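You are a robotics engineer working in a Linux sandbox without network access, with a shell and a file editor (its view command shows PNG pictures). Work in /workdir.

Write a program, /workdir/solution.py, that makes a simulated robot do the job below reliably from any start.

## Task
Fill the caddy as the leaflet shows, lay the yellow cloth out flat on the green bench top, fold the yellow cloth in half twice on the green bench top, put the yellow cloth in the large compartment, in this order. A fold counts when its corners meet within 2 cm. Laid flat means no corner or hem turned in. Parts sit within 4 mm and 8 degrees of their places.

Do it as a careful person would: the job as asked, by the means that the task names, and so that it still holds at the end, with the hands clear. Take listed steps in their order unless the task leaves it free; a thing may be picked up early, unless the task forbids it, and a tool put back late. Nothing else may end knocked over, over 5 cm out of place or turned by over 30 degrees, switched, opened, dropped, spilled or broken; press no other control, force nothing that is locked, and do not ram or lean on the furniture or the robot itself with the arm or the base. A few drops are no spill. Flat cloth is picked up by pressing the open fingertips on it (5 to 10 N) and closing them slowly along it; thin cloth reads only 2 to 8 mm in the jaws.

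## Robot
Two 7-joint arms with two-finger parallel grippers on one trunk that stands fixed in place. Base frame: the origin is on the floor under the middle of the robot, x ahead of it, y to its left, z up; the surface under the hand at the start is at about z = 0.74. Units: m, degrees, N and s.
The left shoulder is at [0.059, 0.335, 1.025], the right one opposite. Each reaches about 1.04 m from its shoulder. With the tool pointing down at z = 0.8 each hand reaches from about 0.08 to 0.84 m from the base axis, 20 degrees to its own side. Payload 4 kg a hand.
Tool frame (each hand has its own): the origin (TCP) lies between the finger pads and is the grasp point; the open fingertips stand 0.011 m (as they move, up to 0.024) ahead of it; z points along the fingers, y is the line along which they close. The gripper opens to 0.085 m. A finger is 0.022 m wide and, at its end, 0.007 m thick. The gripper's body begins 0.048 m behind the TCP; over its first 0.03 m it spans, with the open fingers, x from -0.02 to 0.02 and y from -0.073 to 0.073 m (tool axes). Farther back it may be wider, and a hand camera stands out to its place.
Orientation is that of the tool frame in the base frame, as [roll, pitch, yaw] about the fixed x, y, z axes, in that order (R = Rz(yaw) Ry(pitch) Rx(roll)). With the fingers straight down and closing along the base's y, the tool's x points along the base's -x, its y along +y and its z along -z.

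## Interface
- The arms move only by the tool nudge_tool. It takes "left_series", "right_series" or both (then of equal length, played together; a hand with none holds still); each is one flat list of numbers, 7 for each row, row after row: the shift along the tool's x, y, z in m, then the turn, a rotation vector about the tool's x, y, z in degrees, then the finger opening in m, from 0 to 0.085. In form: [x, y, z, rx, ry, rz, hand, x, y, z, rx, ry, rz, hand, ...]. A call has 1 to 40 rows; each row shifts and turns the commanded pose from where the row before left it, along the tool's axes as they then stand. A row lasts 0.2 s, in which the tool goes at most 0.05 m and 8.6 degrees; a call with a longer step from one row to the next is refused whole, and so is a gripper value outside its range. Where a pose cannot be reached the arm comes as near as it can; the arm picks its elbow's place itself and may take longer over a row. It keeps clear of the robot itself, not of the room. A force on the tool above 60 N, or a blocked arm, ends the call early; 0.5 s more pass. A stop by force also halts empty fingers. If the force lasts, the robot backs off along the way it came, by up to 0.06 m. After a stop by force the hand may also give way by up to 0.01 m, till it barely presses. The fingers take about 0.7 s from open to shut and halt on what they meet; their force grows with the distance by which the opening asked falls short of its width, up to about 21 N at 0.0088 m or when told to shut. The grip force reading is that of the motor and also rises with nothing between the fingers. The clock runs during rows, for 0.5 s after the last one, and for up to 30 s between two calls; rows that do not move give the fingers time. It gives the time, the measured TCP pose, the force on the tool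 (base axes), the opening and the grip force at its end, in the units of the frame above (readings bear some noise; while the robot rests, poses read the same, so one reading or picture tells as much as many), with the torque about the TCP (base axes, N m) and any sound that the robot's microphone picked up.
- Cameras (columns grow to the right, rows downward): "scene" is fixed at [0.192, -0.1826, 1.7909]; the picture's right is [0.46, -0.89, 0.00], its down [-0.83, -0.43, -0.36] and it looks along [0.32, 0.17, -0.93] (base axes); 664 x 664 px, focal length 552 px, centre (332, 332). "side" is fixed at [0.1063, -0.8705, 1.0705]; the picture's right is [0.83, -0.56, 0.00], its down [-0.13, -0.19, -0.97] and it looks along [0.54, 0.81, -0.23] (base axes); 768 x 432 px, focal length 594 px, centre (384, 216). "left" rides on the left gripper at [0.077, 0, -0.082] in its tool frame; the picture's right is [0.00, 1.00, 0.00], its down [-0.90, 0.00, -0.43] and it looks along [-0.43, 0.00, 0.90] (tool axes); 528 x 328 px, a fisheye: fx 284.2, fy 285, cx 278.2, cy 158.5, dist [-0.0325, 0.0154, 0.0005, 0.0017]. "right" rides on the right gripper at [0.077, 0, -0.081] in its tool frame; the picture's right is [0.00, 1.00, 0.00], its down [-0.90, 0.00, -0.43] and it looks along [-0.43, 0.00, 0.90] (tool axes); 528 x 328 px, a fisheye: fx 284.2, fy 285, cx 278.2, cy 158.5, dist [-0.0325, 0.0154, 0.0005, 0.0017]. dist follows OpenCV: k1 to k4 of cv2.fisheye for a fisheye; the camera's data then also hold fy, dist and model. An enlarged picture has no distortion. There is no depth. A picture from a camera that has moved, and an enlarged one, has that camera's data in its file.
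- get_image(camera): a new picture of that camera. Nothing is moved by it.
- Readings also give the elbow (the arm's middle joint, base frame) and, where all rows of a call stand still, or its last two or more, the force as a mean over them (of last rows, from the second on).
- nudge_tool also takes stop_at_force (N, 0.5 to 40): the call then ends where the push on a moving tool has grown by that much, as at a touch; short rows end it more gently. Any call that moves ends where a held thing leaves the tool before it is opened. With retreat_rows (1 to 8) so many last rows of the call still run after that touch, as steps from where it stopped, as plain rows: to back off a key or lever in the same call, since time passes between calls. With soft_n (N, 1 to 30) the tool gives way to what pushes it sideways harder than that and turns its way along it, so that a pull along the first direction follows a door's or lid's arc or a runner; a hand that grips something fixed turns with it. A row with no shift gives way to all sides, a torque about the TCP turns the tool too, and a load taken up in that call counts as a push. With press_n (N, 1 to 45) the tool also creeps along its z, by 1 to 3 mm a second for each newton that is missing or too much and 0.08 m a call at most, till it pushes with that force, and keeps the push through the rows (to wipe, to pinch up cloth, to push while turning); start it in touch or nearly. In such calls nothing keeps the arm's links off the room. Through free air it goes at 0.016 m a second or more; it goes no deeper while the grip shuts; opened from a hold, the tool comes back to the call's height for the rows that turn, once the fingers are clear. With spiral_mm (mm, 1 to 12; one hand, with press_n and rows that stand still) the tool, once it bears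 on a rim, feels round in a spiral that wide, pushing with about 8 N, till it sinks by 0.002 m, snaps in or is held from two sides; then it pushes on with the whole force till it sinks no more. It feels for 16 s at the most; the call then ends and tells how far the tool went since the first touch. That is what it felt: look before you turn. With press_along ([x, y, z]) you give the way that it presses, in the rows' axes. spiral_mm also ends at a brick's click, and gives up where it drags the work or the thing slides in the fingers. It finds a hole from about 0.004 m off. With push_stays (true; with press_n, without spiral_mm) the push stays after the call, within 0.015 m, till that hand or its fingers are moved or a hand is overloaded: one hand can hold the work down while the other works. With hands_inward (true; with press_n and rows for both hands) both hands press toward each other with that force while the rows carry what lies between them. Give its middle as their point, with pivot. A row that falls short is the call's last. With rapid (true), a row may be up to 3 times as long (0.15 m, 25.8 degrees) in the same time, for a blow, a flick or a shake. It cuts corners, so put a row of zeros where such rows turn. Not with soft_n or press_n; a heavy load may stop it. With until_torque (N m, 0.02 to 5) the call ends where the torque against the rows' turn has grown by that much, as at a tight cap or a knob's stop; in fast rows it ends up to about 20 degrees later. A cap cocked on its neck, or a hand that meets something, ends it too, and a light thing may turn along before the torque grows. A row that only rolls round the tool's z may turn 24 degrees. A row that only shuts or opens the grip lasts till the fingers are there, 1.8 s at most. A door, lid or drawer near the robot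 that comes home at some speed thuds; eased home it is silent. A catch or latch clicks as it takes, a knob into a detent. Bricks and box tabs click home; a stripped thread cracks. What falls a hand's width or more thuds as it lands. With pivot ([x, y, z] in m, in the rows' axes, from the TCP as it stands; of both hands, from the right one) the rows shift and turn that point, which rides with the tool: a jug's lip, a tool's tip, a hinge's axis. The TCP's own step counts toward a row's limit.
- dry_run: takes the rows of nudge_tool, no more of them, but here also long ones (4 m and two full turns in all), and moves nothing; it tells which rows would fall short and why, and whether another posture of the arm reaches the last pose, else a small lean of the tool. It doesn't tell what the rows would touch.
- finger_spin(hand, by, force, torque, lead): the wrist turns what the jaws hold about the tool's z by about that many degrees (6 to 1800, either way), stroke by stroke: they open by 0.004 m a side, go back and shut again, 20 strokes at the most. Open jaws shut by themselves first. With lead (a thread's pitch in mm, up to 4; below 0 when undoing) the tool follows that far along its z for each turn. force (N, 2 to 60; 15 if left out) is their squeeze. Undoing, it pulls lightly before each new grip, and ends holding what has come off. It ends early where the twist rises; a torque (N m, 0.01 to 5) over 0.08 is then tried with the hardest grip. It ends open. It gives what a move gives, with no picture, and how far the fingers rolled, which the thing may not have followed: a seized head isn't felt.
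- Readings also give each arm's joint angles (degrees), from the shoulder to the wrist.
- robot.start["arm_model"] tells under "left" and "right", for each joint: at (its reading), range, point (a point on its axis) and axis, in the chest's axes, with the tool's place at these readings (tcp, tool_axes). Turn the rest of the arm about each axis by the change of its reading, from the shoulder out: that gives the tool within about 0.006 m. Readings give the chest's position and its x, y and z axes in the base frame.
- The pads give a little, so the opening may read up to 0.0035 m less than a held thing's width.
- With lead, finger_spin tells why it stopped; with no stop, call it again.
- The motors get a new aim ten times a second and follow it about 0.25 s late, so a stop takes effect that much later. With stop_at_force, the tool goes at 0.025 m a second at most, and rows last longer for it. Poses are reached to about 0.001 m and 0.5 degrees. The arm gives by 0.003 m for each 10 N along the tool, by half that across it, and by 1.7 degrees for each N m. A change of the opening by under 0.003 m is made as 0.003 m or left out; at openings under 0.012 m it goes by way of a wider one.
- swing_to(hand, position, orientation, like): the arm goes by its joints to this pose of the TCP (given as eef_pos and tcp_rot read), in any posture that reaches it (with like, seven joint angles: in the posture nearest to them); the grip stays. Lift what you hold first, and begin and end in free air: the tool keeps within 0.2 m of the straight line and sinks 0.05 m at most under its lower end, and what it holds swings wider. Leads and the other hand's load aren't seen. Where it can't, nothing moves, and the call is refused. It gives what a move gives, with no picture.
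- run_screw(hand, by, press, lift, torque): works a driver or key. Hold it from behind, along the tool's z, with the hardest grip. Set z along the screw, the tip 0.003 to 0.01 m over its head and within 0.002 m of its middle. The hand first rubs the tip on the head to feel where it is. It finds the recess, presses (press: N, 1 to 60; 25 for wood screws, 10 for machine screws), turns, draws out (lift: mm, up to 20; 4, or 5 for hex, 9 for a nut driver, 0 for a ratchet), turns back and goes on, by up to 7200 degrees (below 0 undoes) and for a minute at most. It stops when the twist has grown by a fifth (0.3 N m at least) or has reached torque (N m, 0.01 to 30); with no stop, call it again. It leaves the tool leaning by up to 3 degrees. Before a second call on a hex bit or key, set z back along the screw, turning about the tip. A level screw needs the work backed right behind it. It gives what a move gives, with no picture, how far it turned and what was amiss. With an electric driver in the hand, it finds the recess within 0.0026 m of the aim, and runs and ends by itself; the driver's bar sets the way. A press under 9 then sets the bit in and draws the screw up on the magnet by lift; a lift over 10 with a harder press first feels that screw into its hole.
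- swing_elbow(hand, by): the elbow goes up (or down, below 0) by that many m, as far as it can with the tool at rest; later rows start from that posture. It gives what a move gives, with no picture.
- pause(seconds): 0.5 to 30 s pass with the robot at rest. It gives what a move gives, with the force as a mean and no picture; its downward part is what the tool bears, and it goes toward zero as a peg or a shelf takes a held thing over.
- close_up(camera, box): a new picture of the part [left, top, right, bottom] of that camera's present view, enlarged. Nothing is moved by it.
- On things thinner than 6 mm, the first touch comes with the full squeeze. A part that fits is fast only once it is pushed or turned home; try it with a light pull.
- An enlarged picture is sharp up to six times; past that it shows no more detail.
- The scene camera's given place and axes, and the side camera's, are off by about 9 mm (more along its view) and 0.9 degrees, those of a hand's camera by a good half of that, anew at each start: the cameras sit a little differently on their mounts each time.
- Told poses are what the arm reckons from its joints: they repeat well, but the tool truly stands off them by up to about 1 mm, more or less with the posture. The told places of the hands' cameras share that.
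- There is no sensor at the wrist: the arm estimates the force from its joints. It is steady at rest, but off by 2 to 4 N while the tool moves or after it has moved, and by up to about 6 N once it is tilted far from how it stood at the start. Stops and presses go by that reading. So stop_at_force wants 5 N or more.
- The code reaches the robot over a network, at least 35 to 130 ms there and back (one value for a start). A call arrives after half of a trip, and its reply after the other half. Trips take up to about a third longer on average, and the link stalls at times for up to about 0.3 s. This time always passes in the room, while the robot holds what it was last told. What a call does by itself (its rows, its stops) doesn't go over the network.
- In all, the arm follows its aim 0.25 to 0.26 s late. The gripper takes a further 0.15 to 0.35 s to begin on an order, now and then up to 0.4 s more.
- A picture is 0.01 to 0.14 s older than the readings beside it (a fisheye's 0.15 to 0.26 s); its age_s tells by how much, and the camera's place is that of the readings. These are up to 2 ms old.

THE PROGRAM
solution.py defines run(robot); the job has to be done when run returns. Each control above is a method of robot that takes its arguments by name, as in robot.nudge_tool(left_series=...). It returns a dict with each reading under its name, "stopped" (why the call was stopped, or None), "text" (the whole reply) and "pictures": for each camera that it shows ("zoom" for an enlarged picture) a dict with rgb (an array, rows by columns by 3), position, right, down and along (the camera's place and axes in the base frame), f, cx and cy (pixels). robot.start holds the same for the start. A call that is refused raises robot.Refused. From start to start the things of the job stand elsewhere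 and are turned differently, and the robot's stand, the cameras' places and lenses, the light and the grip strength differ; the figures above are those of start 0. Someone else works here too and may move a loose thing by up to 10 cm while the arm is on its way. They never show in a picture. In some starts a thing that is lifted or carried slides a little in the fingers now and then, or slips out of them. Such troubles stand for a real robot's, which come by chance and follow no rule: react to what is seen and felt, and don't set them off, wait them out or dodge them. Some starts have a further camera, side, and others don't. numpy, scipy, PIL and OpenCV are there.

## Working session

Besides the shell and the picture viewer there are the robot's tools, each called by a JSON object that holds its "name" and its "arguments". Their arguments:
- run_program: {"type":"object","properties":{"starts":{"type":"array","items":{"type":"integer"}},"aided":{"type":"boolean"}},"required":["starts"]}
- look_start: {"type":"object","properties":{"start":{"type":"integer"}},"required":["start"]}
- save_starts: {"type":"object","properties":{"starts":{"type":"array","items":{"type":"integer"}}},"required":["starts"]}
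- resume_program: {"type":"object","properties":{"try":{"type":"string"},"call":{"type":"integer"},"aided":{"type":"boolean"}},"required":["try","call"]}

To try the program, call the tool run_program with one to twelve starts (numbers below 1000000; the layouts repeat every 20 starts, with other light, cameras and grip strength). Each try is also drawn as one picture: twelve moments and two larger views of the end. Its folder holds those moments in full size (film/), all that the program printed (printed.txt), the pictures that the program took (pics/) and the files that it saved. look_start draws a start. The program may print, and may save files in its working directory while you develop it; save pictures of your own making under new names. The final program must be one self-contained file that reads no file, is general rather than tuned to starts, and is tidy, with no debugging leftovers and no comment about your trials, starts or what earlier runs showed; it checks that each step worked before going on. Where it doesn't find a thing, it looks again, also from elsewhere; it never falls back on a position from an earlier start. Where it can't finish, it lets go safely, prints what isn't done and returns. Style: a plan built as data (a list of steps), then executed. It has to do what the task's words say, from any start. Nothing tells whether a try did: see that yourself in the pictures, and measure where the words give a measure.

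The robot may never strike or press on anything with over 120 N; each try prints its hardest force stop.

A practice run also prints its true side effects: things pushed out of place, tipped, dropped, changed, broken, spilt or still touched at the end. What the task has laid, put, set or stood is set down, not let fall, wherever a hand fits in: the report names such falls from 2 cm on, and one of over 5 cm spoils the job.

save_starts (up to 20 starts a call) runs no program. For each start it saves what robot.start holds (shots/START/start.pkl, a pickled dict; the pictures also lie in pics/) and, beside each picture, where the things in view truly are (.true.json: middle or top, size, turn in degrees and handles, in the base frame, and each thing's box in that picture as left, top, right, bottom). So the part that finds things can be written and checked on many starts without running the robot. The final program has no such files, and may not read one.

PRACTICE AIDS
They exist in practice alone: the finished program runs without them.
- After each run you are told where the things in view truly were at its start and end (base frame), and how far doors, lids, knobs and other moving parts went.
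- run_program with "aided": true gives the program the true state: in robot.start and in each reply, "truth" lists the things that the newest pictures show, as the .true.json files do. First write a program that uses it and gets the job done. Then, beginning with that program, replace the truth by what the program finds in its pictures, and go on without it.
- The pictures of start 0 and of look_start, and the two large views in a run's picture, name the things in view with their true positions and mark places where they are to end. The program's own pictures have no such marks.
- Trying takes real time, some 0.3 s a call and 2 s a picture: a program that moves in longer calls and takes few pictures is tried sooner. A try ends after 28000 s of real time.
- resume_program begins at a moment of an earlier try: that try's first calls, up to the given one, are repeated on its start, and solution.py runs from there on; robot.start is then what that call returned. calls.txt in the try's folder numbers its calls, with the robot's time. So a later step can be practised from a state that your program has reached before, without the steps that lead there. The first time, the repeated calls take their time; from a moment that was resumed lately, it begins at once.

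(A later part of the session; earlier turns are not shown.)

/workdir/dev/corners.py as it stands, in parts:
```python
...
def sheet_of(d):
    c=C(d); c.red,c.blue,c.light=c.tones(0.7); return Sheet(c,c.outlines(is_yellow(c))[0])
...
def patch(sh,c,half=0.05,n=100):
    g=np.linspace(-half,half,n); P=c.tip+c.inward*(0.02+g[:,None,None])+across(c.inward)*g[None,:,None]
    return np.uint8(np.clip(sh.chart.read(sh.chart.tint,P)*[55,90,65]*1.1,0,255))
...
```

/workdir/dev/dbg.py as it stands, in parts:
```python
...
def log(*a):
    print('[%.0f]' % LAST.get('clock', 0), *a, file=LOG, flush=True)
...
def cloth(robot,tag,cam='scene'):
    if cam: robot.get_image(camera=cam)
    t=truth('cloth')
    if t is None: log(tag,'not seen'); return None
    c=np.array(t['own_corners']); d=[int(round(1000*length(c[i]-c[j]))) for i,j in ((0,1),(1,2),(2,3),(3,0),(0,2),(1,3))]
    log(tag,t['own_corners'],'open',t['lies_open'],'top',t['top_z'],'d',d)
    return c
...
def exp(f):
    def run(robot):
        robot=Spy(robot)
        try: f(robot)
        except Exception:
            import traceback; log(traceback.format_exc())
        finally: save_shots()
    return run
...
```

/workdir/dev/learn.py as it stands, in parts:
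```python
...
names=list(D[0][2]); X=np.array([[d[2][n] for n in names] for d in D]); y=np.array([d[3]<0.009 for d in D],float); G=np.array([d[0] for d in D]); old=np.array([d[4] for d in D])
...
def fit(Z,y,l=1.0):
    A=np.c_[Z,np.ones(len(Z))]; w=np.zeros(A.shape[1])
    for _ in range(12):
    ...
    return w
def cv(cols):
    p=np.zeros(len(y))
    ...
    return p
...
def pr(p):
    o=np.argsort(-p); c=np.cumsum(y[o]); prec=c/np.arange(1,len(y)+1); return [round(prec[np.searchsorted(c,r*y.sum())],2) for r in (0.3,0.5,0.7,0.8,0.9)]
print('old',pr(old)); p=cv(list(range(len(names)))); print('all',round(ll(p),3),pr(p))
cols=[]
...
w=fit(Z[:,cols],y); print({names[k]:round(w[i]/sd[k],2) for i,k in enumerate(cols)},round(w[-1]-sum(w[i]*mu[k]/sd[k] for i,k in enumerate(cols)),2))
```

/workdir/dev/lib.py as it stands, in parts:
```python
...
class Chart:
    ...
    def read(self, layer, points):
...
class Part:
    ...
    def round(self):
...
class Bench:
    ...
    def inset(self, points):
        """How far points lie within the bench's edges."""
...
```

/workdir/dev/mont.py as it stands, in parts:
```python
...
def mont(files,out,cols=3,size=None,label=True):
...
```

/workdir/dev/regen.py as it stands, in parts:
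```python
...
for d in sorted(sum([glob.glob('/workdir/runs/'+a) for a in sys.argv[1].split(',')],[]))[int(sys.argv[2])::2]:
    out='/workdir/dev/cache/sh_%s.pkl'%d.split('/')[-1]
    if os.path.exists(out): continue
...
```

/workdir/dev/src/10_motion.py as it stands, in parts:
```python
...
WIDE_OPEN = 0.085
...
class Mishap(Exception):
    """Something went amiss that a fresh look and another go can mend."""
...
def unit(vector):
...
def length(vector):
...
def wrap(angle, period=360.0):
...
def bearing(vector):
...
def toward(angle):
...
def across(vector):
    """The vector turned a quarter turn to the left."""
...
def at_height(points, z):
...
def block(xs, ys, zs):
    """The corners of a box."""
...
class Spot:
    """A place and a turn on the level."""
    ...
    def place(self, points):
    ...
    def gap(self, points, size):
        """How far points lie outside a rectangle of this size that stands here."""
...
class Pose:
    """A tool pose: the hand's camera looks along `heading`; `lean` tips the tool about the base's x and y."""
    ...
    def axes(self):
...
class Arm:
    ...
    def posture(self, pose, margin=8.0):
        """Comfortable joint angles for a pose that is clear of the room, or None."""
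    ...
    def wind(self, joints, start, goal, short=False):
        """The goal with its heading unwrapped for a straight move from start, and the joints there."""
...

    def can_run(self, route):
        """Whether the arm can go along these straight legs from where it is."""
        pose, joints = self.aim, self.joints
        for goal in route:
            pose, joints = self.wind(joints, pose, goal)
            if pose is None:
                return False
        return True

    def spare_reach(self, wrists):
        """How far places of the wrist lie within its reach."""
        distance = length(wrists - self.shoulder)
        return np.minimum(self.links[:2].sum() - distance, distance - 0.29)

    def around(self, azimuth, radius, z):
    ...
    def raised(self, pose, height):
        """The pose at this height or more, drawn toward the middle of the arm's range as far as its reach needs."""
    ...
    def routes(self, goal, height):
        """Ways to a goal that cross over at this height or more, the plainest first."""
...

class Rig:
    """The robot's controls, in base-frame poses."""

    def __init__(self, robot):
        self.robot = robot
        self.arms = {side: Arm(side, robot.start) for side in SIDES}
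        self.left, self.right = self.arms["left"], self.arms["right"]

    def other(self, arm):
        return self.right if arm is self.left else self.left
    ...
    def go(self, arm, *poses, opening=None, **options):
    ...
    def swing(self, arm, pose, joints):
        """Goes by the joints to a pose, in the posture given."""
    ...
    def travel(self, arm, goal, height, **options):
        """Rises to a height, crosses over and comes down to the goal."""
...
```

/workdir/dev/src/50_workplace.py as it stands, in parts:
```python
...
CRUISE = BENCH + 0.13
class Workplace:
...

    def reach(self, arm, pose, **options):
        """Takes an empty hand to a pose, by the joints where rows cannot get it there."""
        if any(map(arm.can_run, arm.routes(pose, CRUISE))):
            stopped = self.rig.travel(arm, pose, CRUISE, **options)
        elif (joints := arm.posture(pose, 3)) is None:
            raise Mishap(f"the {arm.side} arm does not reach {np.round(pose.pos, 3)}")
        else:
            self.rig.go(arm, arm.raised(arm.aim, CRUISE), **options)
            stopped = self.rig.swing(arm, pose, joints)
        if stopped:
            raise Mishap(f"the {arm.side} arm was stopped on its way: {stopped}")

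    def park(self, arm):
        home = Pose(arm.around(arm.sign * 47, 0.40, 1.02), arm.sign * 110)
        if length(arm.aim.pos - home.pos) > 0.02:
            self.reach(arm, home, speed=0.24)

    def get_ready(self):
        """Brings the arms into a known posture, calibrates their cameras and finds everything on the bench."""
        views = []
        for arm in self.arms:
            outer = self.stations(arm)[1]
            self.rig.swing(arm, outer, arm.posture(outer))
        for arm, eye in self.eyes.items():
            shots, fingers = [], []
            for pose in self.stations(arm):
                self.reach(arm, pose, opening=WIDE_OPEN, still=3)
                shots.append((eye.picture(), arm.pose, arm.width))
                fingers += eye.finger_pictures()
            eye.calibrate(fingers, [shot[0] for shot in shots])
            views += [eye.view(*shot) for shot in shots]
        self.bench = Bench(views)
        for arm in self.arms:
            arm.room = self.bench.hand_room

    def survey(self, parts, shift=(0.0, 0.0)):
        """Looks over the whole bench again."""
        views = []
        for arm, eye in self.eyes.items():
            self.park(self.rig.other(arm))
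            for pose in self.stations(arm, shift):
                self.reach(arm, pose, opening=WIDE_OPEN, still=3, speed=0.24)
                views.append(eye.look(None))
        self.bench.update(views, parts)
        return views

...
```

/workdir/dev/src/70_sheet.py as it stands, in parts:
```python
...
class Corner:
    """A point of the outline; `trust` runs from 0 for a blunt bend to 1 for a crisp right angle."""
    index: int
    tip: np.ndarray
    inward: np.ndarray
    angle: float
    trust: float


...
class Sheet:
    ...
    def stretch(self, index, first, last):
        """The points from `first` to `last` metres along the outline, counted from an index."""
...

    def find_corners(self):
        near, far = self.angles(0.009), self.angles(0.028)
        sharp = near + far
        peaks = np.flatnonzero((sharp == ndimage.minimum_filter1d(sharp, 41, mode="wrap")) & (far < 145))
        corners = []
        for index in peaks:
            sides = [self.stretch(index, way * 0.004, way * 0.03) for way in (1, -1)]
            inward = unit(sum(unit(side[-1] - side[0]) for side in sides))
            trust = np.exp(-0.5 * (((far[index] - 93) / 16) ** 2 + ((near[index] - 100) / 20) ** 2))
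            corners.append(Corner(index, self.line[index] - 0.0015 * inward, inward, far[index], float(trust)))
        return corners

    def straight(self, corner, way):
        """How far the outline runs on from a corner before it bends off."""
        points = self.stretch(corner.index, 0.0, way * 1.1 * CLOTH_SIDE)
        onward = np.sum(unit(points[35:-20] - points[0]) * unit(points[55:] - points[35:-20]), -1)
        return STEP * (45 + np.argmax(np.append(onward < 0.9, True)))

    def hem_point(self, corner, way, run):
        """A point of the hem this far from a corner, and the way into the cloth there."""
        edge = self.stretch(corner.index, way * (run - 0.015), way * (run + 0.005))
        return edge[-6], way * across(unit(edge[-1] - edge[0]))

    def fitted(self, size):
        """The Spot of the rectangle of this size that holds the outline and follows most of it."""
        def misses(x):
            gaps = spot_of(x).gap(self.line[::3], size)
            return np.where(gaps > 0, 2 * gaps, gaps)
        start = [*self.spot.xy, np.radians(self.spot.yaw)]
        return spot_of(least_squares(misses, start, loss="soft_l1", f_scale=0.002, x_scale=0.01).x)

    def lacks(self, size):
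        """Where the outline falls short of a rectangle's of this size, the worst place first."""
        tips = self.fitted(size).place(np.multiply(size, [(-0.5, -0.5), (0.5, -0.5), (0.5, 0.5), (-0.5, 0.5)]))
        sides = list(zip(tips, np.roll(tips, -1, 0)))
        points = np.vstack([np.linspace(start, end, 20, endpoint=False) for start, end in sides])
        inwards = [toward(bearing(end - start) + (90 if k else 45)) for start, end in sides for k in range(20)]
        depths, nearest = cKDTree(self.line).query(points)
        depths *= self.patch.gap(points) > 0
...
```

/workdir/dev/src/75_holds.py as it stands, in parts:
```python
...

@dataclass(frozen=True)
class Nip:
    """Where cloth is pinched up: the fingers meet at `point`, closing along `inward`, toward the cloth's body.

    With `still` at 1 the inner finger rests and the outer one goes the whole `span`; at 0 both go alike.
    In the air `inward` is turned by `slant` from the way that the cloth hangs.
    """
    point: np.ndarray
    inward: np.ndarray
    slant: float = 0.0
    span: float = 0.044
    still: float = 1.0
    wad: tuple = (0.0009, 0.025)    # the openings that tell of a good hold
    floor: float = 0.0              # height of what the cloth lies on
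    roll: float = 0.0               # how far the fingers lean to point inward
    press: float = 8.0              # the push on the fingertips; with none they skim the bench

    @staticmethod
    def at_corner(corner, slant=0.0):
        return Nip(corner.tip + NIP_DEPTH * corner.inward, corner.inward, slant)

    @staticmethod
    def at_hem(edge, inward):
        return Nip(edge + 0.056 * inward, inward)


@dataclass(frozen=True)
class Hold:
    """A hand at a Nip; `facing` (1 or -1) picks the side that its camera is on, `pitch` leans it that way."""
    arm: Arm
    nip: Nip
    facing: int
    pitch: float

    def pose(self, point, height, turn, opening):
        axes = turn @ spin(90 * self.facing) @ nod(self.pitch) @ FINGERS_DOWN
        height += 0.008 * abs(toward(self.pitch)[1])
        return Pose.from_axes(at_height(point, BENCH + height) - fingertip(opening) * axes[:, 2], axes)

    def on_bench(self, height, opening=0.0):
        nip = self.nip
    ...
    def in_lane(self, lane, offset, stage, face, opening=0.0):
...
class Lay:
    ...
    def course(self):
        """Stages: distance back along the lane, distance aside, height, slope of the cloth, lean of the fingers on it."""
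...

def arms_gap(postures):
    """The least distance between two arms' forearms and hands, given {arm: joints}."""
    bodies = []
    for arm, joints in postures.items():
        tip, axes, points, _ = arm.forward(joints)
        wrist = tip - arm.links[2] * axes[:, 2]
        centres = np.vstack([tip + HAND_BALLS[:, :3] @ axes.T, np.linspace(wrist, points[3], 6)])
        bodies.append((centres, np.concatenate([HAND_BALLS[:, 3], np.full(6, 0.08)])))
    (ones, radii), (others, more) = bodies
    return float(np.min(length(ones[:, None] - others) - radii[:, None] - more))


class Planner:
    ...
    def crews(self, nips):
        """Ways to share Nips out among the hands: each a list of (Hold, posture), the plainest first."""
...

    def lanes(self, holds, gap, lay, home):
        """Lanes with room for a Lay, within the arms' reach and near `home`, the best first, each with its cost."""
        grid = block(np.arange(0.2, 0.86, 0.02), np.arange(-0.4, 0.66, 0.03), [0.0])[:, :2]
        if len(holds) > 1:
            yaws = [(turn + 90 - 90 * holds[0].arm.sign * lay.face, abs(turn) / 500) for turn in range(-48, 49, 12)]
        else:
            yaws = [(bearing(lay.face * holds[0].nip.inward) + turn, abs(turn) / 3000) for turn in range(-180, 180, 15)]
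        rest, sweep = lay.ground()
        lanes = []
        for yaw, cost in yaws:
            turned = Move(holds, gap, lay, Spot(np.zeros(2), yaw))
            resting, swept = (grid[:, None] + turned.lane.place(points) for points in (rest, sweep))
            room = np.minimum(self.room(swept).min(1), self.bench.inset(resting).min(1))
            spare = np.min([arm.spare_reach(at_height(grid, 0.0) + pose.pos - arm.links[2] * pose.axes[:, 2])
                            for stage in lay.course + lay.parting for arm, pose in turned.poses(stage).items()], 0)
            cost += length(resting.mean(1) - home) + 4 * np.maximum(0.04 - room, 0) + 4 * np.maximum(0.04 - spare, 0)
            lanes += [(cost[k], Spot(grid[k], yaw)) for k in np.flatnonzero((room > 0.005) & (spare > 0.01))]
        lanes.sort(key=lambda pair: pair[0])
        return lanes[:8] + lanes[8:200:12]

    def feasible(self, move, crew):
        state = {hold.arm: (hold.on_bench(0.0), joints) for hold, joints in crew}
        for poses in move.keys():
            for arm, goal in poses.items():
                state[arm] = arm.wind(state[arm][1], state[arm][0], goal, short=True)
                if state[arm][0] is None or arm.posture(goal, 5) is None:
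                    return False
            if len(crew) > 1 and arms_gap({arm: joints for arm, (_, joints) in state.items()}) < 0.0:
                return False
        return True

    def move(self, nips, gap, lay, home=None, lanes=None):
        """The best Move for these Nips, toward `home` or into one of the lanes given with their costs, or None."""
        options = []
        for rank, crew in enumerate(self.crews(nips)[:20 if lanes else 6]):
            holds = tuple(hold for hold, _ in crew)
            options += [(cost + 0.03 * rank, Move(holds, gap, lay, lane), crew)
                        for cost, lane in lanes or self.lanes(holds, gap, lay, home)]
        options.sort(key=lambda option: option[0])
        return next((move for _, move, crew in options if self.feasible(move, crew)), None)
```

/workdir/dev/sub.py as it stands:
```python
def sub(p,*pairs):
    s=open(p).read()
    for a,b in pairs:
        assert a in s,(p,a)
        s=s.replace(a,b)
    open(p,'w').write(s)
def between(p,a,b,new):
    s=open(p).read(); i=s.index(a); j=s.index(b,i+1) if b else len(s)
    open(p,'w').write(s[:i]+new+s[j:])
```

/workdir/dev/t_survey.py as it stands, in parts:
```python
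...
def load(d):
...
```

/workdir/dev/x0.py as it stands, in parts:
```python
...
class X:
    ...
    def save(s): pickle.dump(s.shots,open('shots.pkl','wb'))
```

```bash
cd /workdir/dev; python3 - <<'EOF'
import pickle,re,numpy as np
from mont import mont
ims=[]
for d,t in [('047_start22',126),('065_start43',92),('065_start40',225),('065_start51',195),('065_start48',271),('066_start50',306),('080_start47',68),('080_start52',236)]:
    S=pickle.load(open('/workdir/runs/%s/shots.pkl'%d,'rb')); A=[s for s in S if s['read']['clock']>t-1]
    z=[s for s in A if s['pic']['f']>600 or (s['cam']!='scene' and s['pic']['f']>300)]
    print(d,[(s['n'],s['cam'],int(s['pic']['f'])) for s in A[:9]])
    ims+=[A[0]['pic']['rgb'],(z or A[1:])[0]['pic']['rgb']]
mont(ims,'/workdir/my/a.png',6,300)
EOF
python3 - <<'EOF'
exec(open('/workdir/dev/learn.py').read().replace("'cache/","'/workdir/dev/cache/").split("print('old'")[0])
for c in ['blunt45,edgetone_max,edgesheen_max,acute8,blunt4,slope36']:
    cols=[names.index(n) for n in c.split(',')]; w=fit(Z[:,cols],y); print(pr(cv(cols)),{names[k]:round(w[i]/sd[k],2) for i,k in enumerate(cols)},round(w[-1]-sum(w[i]*mu[k]/sd[k] for i,k in enumerate(cols)),2))
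EOF
```

```text
047_start22 [(76, 'scene', 594), (81, 'left', 284), (83, 'left', 284), (86, 'right', 284), (88, 'right', 284), (90, 'right', 396), (92, 'right', 396), (102, 'right', 396), (104, 'right', 396)]
065_start43 [(55, 'scene', 791), (60, 'left', 284), (62, 'left', 284), (65, 'right', 284), (67, 'right', 284), (69, 'right', 396), (71, 'right', 396), (81, 'right', 396), (83, 'right', 396)]
065_start40 [(127, 'scene', 605), (131, 'left', 284), (133, 'left', 284), (136, 'right', 284), (138, 'right', 284)]
065_start51 [(101, 'scene', 616), (106, 'left', 284), (108, 'left', 284), (111, 'right', 284), (113, 'right', 284), (115, 'right', 396), (117, 'right', 396), (119, 'right', 396)]
065_start48 [(145, 'scene', 751), (150, 'left', 284), (152, 'left', 284), (155, 'right', 284), (157, 'right', 284), (160, 'left', 284), (162, 'left', 284), (165, 'right', 284), (167, 'right', 284)]
066_start50 [(162, 'scene', 651), (167, 'left', 284), (169, 'left', 284), (172, 'right', 284), (174, 'right', 284), (176, 'right', 396), (179, 'left', 284), (181, 'left', 284), (184, 'right', 284)]
080_start47 [(32, 'scene', 641), (37, 'left', 284), (39, 'left', 284), (42, 'right', 284), (44, 'right', 284), (47, 'left', 284), (49, 'left', 284), (52, 'right', 284), (54, 'right', 284)]
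080_start52 [(128, 'scene', 586), (133, 'left', 284), (135, 'left', 284), (138, 'right', 284), (140, 'right', 284), (142, 'right', 396), (144, 'right', 396), (146, 'right', 396), (148, 'right', 396)]
1099 363.0
[np.float64(0.9), np.float64(0.85), np.float64(0.73), np.float64(0.67), np.float64(0.57)] {'blunt45': np.float64(-0.77), 'edgetone_max': np.float64(-0.7), 'edgesheen_max': np.float64(-1.36), 'acute8': np.float64(-2.89), 'blunt4': np.float64(-0.81), 'slope36': np.float64(-0.86)} -6.97
```

View /workdir/my/a.png

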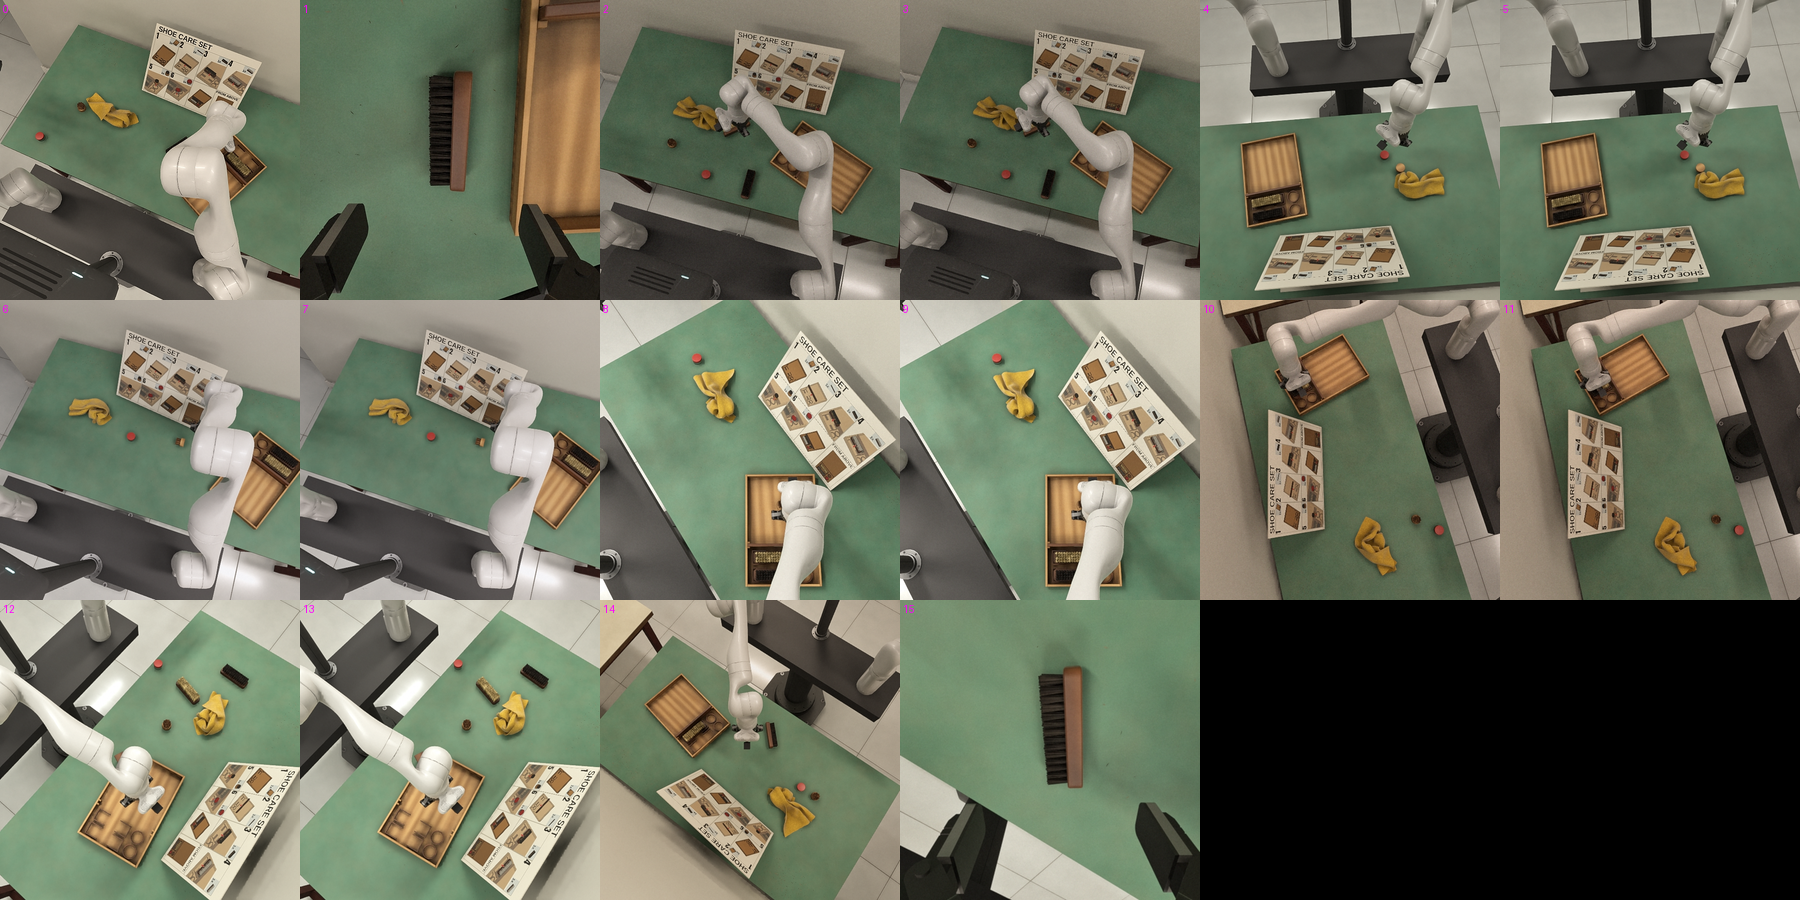

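```bash
cd /workdir/dev; cp -r src src_bak_2030; python3 - <<'EOF'
from sub import *
P='src/75_holds.py'
between(P,'@dataclass(frozen=True)\nclass Lay:','def arms_gap','''@dataclass(frozen=True)
class Lay:
    """How held cloth is laid in a lane, a Spot at the hands' last place that points along the trailing cloth.

    A stage of the `course` is: distance back along the lane, distance aside, height, slope of the cloth,
    lean of the fingers on it.
    """
    hang: float             # length of what trails from the fingers
    width: float
    course: tuple
    face: int = 1           # -1 lays it other face up, so that the creases of the pinch curl up and can be wiped out
    hoist: bool = False     # whether it has to hang clear before it is carried off

    @property
    def parting(self):
        *_, low, _, roll = self.course[-1]
        return (-0.0008 * roll, 0, low + 0.033, 0, roll), (-0.0008 * roll - 0.005, 0, 0.11, 0, roll / 2)

    def ground(self):
        """Points round where the cloth will rest, and round all that it and the hands sweep."""
        def rim(front, back, half):
            return np.vstack([block(np.linspace(front, back, 7), (-half, half), [0.0]),
                              block((front, back), np.linspace(-half, half, 7), [0.0])])[:, :2]
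        back, aside, *_, roll = np.array(self.course).T
        return rim(-0.04, self.hang, self.width / 2), rim(-0.04 - 0.002 * roll[-1], back[0], self.width / 2 + aside.max())


@dataclass(frozen=True)
class Move:
    """Cloth taken up by one or two Holds `gap` apart, the first on the left as seen along it, and laid in a lane."""
    holds: tuple
    gap: float
    lay: Lay
    lane: Spot

    def poses(self, stage, opening=0.0):
        return {hold.arm: hold.in_lane(self.lane, side * self.gap / 2, stage, self.lay.face, opening)
                for hold, side in zip(self.holds, (1, -1))}

    def over_nips(self, height, opening=0.0):
        return {hold.arm: hold.on_bench(height, opening) for hold in self.holds}

    def approach(self):
        """Poses between the pinch and the head of the lane."""
        lay, nips = self.lay, [hold.nip for hold in self.holds]
        first, last = np.mean([nip.point for nip in nips], 0), self.lane.place(lay.course[0][:2])
        yaw = bearing(-across(nips[0].point - nips[1].point) if len(nips) > 1 else nips[0].inward)
        share = min(0.5, 0.03 / length(last - first)) if lay.hoist else 0.5
        midway = Spot(first + share * (last - first), yaw + share * wrap(self.lane.yaw + 90 - 90 * lay.face - yaw))
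        height = lay.course[0][2] * (1.0 if lay.hoist else 0.86)
        return [replace(self, lane=midway, lay=replace(lay, face=1)).poses((0, 0, height, 70, 75))]

    def keys(self):
        return [self.over_nips(0.05), *self.approach(), *map(self.poses, self.lay.course + self.lay.parting)]


class Tow(Move):
    """A Move in which the cloth is never lifted clear, so that its layers stay as they lie."""

    def approach(self):
        first, last = self.holds[0].nip.point, self.lane.place(self.lay.course[0][:2])
        share = min(0.45, 0.1 / length(last - first))
        return [replace(self, lane=Spot(first + part * (last - first), bearing(first - last)))
                .poses((0, *self.lay.course[0][1:])) for part in (share, 1 - share)]


''')
between(P,'    def lanes(self, holds, gap, lay, home):',None,'''    def lanes(self, holds, gap, lay, home):
        """Lanes with room for a Lay, within the arms' reach and near `home`, the best first: (cost, Lay, lane)."""
        grid = block(np.arange(0.2, 0.86, 0.02), np.arange(-0.4, 0.66, 0.03), [0.0])[:, :2]
        if len(holds) > 1:
            yaws = [(turn + 90 - 90 * holds[0].arm.sign * lay.face, abs(turn) / 400) for turn in range(-36, 37, 12)]
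        else:
            yaws = [(bearing(lay.face * holds[0].nip.inward) + turn, abs(turn) / 3000) for turn in range(-180, 180, 15)]
        rest, sweep = lay.ground()
        lanes = []
        for yaw, cost in yaws:
            turned = Move(holds, gap, lay, Spot(np.zeros(2), yaw))
            resting, swept = (grid[:, None] + turned.lane.place(points) for points in (rest, sweep))
            room = np.minimum(self.room(swept).min(1), self.bench.inset(resting).min(1))
            spare = np.min([arm.spare_reach(at_height(grid, 0.0) + pose.pos - arm.links[2] * pose.axes[:, 2])
                            for stage in lay.course + lay.parting for arm, pose in turned.poses(stage).items()], 0)
            cost += length(resting.mean(1) - home) + 4 * np.maximum(0.04 - room, 0) + 4 * np.maximum(0.04 - spare, 0)
            lanes += [(cost[k], lay, Spot(grid[k], yaw)) for k in np.flatnonzero((room > 0.005) & (spare > 0.01))]
        lanes.sort(key=lambda lane: lane[0])
        return lanes[:8] + lanes[8:200:12]

    @staticmethod
    def feasible(move, postures):
        """Whether the arms get through a Move, given {arm: joints} over its Nips."""
        state = {arm: (pose, postures[arm]) for arm, pose in move.over_nips(0.0).items()}
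        for poses in move.keys():
            for arm, goal in poses.items():
                state[arm] = arm.wind(state[arm][1], state[arm][0], goal, short=True)
                if state[arm][0] is None or arm.posture(goal, 5) is None:
                    return False
            if len(state) > 1 and arms_gap({arm: joints for arm, (_, joints) in state.items()}) < 0.0:
                return False
        return True

    def move(self, nips, gap, lanes, kind=Move):
        """The best Move for these Nips into one of the `lanes(holds)`, or None."""
        options = []
        for rank, crew in enumerate(self.crews(nips)[:6 if len(nips) > 1 else 14]):
            holds = tuple(hold for hold, _ in crew)
            postures = {hold.arm: hold.arm.arrival(hold.on_bench(0.06), CRUISE, joints) for hold, joints in crew}
            options += [(cost + 0.03 * rank, kind(holds, gap, lay, lane), postures) for cost, lay, lane in lanes(holds)]
        options.sort(key=lambda option: option[0])
        return next((move for _, move, postures in options if self.feasible(move, postures)), None)

    def move_home(self, nips, gap, lay, home):
        return self.move(nips, gap, lambda holds: self.lanes(holds, gap, lay, home))
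''')
sub(P,('''    roll: float = 0.0               # how far the fingers lean to point inward
    press: float = 8.0              # the push on the fingertips; with none they skim the bench
''','''    roll: float = 0.0               # how far the fingers lean to point inward
    press: float = 8.0              # the push on the fingertips
'''))
P='src/10_motion.py'
between(P,'    def can_run(self, route):','    def spare_reach','''    def run_through(self, route):
        """The joint angles after going along these straight legs from where the arm is, or None."""
        pose, joints = self.aim, self.joints
        for goal in route:
            pose, joints = self.wind(joints, pose, goal)
            if pose is None:
                return None
        return joints

    def can_run(self, route):
        return self.run_through(route) is not None

    def arrival(self, goal, height, otherwise):
        """The joint angles with which the arm would get to a goal by one of its routes."""
        return next((joints for route in self.routes(goal, height) if (joints := self.run_through(route)) is not None),
                    otherwise)

    @property
    def strained(self):
        """Whether the elbow or the wrist has wandered far from its comfortable posture."""
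        return abs(np.degrees(self.joints[2]) - self.ELBOW_CHOICES[0]) > 38 or abs(np.degrees(self.joints[4])) > 100

''')
P='src/50_workplace.py'
between(P,'    def reach(self, arm, pose','    def get_ready','''    def reach(self, arm, pose, **options):
        """Takes an empty hand to a pose, by the joints where rows cannot get it there."""
        for _ in range(2):
            if any(map(arm.can_run, arm.routes(pose, CRUISE))):
                stopped = self.rig.travel(arm, pose, CRUISE, **options)
            elif (joints := arm.posture(pose, 3)) is None:
                raise Mishap(f"the {arm.side} arm does not reach {np.round(pose.pos, 3)}")
            else:
                self.rig.go(arm, arm.raised(arm.aim, CRUISE), **options)
                stopped = self.rig.swing(arm, pose, joints)
            if not stopped and length(arm.pose.pos - pose.pos) < 0.01:
                return
            if stopped and not let_slip(stopped):
                break
        raise Mishap(f"the {arm.side} hand did not get to {np.round(pose.pos, 3)}")

    def park(self, arm):
        """Takes a hand out of the way and eases its arm's posture."""
        home = Pose(arm.around(arm.sign * 47, 0.40, 1.02), arm.sign * 110)
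        if length(arm.aim.pos - home.pos) > 0.02:
            self.reach(arm, home, speed=0.24)
        if arm.strained:
            log('  relax',arm.side,np.degrees(arm.joints).round())
            self.rig.swing(arm, home, arm.posture(home))

    def retire(self):
        """Parks both arms; one that the other holds up goes after it."""
        for arm in self.arms + self.arms:
            try:
                self.park(arm)
            except Mishap as mishap:
                print(f"parking: {mishap}")
                log('MISHAP parking',mishap)

''')
sub(P,('''        self.park(self.rig.other(arm))
        self.reach(arm, pose, opening=WIDE_OPEN, still=3, speed=0.24)
        return''','''        self.park(self.rig.other(arm))
        if arm.strained:
            self.park(arm)
        self.reach(arm, pose, opening=WIDE_OPEN, still=3, speed=0.24)
        return'''))
sub('src/10_motion.py',('''class Rig:
''','''def let_slip(stopped):
    """Whether a move was stopped because something left the fingers."""
    return bool(stopped) and "left the tool" in stopped


class Rig:
'''))
P='src/70_sheet.py'
between(P,'    def find_corners(self):','    def straight(','''    def find_corners(self):
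        angles = {reach: self.angles(reach / 1000) for reach in (4, 8, 9, 28, 45)}
        sharp = angles[9] + angles[28]
        peaks = np.flatnonzero((sharp == ndimage.minimum_filter1d(sharp, 41, mode="wrap")) & (angles[28] < 145))
        corners = []
        for index in peaks:
            sides = [self.stretch(index, way * 0.004, way * 0.03) for way in (1, -1)]
            inward = unit(sum(unit(side[-1] - side[0]) for side in sides))
            tip = self.line[index] - 0.0015 * inward
            misshapen = (0.04 * max(angles[45][index] - 95, 0) + 0.04 * max(angles[4][index] - 95, 0)
                         + 0.145 * max(88 - angles[8][index], 0))
            trust = 1 / (1 + np.exp(misshapen + self.roundness(index, tip)))
            corners.append(Corner(index, tip, inward, angles[28][index], float(trust)))
        return corners

    @cached_property
    def shading(self):
        """The cloth's brightness and how steeply that changes, unmixed with what lies around it."""
        inner = np.float32(self.patch.gaps + 1.0 < -0.002)
        fine, coarse = (cv2.GaussianBlur(self.chart.light * inner, (0, 0), blur)
                        / (cv2.GaussianBlur(inner, (0, 0), blur) + 1e-3) for blur in (1.0, 2.0))
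        return fine, np.hypot(*np.gradient(coarse))

    def roundness(self, index, tip):
        """The log odds that a corner is made by a fold, which darkens and shines toward its edge, and not by two hems."""
        (light, slope), chart = self.shading, self.chart
        shade, sheen = [], []
        for way in (1, -1):
            edge = self.stretch(index, way * 0.004, way * 0.026)
            inward = way * across(unit(edge[-1] - edge[0]))
            shade.append(abs(np.mean(chart.read(light, edge + 0.0025 * inward) - chart.read(light, edge + 0.007 * inward))))
            sheen.append(np.mean(chart.read(chart.blue, edge + 0.002 * inward) - chart.read(chart.blue, edge + 0.006 * inward)))
        disc = block(*[np.arange(-0.036, 0.036, 0.002)] * 2, [0.0])[:, :2]
        near = tip + disc[(length(disc) < 0.036) & (self.patch.gap(tip + disc) < -0.0025)]
        wavy = np.sqrt(np.mean(chart.read(slope, near) ** 2)) if len(near) else 1.0
        return 7.0 + np.log([max(shade) + 0.01, max(*sheen, 0.0) + 0.02, wavy + 0.002]) @ (0.7, 1.36, 0.86)

''')
sub(P,('''    """A point of the outline; `trust` runs from 0 for a blunt bend to 1 for a crisp right angle."""''','''    """A bend of the outline; `trust` is the chance that it is one of the cloth's own corners."""'''))
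EOF
./build.sh; cat > t_trust.py <<'EOF'
from corners import *
R=[]
for fn in sorted(glob.glob('cache/sh_*')):
    for d in pickle.load(open(fn,'rb')):
        if d['folded'] or d['k']==0: continue
        try: sh=sheet_of(d)
        except IndexError: continue
        if sh.cover>0.95: continue
        for co in sh.corners:
            e=length(d['c'][:,:2]-co.tip).min()
            dist=min(length(co.tip-p) for p in [d['move'][2]]) if d['move'] else -1
            far=max(length(sh.line-d['move'][2])) if d['move'] else -1
            R.append((co.trust,e,dist,far,{'toss':1,'pair':2}.get(d['kind'],0)+d['hem'],sh.cover,(co.tip-d['move'][2])@toward(d['move'][3]) if d['move'] else 0, max((sh.line-d['move'][2])@toward(d['move'][3])) if d['move'] else 0))
R=np.array(R); np.save('cache/trust.npy',R)
EOF
python3 t_trust.py; python3 - <<'EOF'
import numpy as np
R=np.load('/workdir/dev/cache/trust.npy'); y=R[:,1]<0.012
for lo,hi in ((0,.05),(.05,.15),(.15,.3),(.3,.5),(.5,.7),(.7,1)):
    m=(R[:,0]>=lo)&(R[:,0]<hi); print(lo,hi,m.sum(),y[m].mean().round(2),end=' || ')
    for k,n in ((1,'toss'),(2,'pair'),(3,'hem')):
        for z,nm in ((R[:,6]<0.03,'front'),(R[:,6]>R[:,7]-0.02,'rear'),((R[:,6]>=0.03)&(R[:,6]<=R[:,7]-0.02),'mid')):
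            q=m&(R[:,4]==k)&z; print(n,nm,'%d/%d'%(y[q].sum(),q.sum()),end='; ')
    print()
EOF
```

```text
Traceback (most recent call last):
  File "/workdir/dev/t_trust.py", line 1, in <module>
    from corners import *
  File "/workdir/dev/corners.py", line 1, in <module>
    from util import *
  File "/workdir/dev/util.py", line 1, in <module>
    from lib import *
  File "/workdir/dev/lib.py", line 1748, in <module>
    TRAIL = Lay(hang=0.36, width=0.2, run=0.4, roll=20, low=0.01, sway=0.03, face=-1)
TypeError: Lay.__init__() got an unexpected keyword argument 'run'
Traceback (most recent call last):
  File "<stdin>", line 2, in <module>
FileNotFoundError: [Errno 2] No such file or directory: '/workdir/dev/cache/trust.npy'
```

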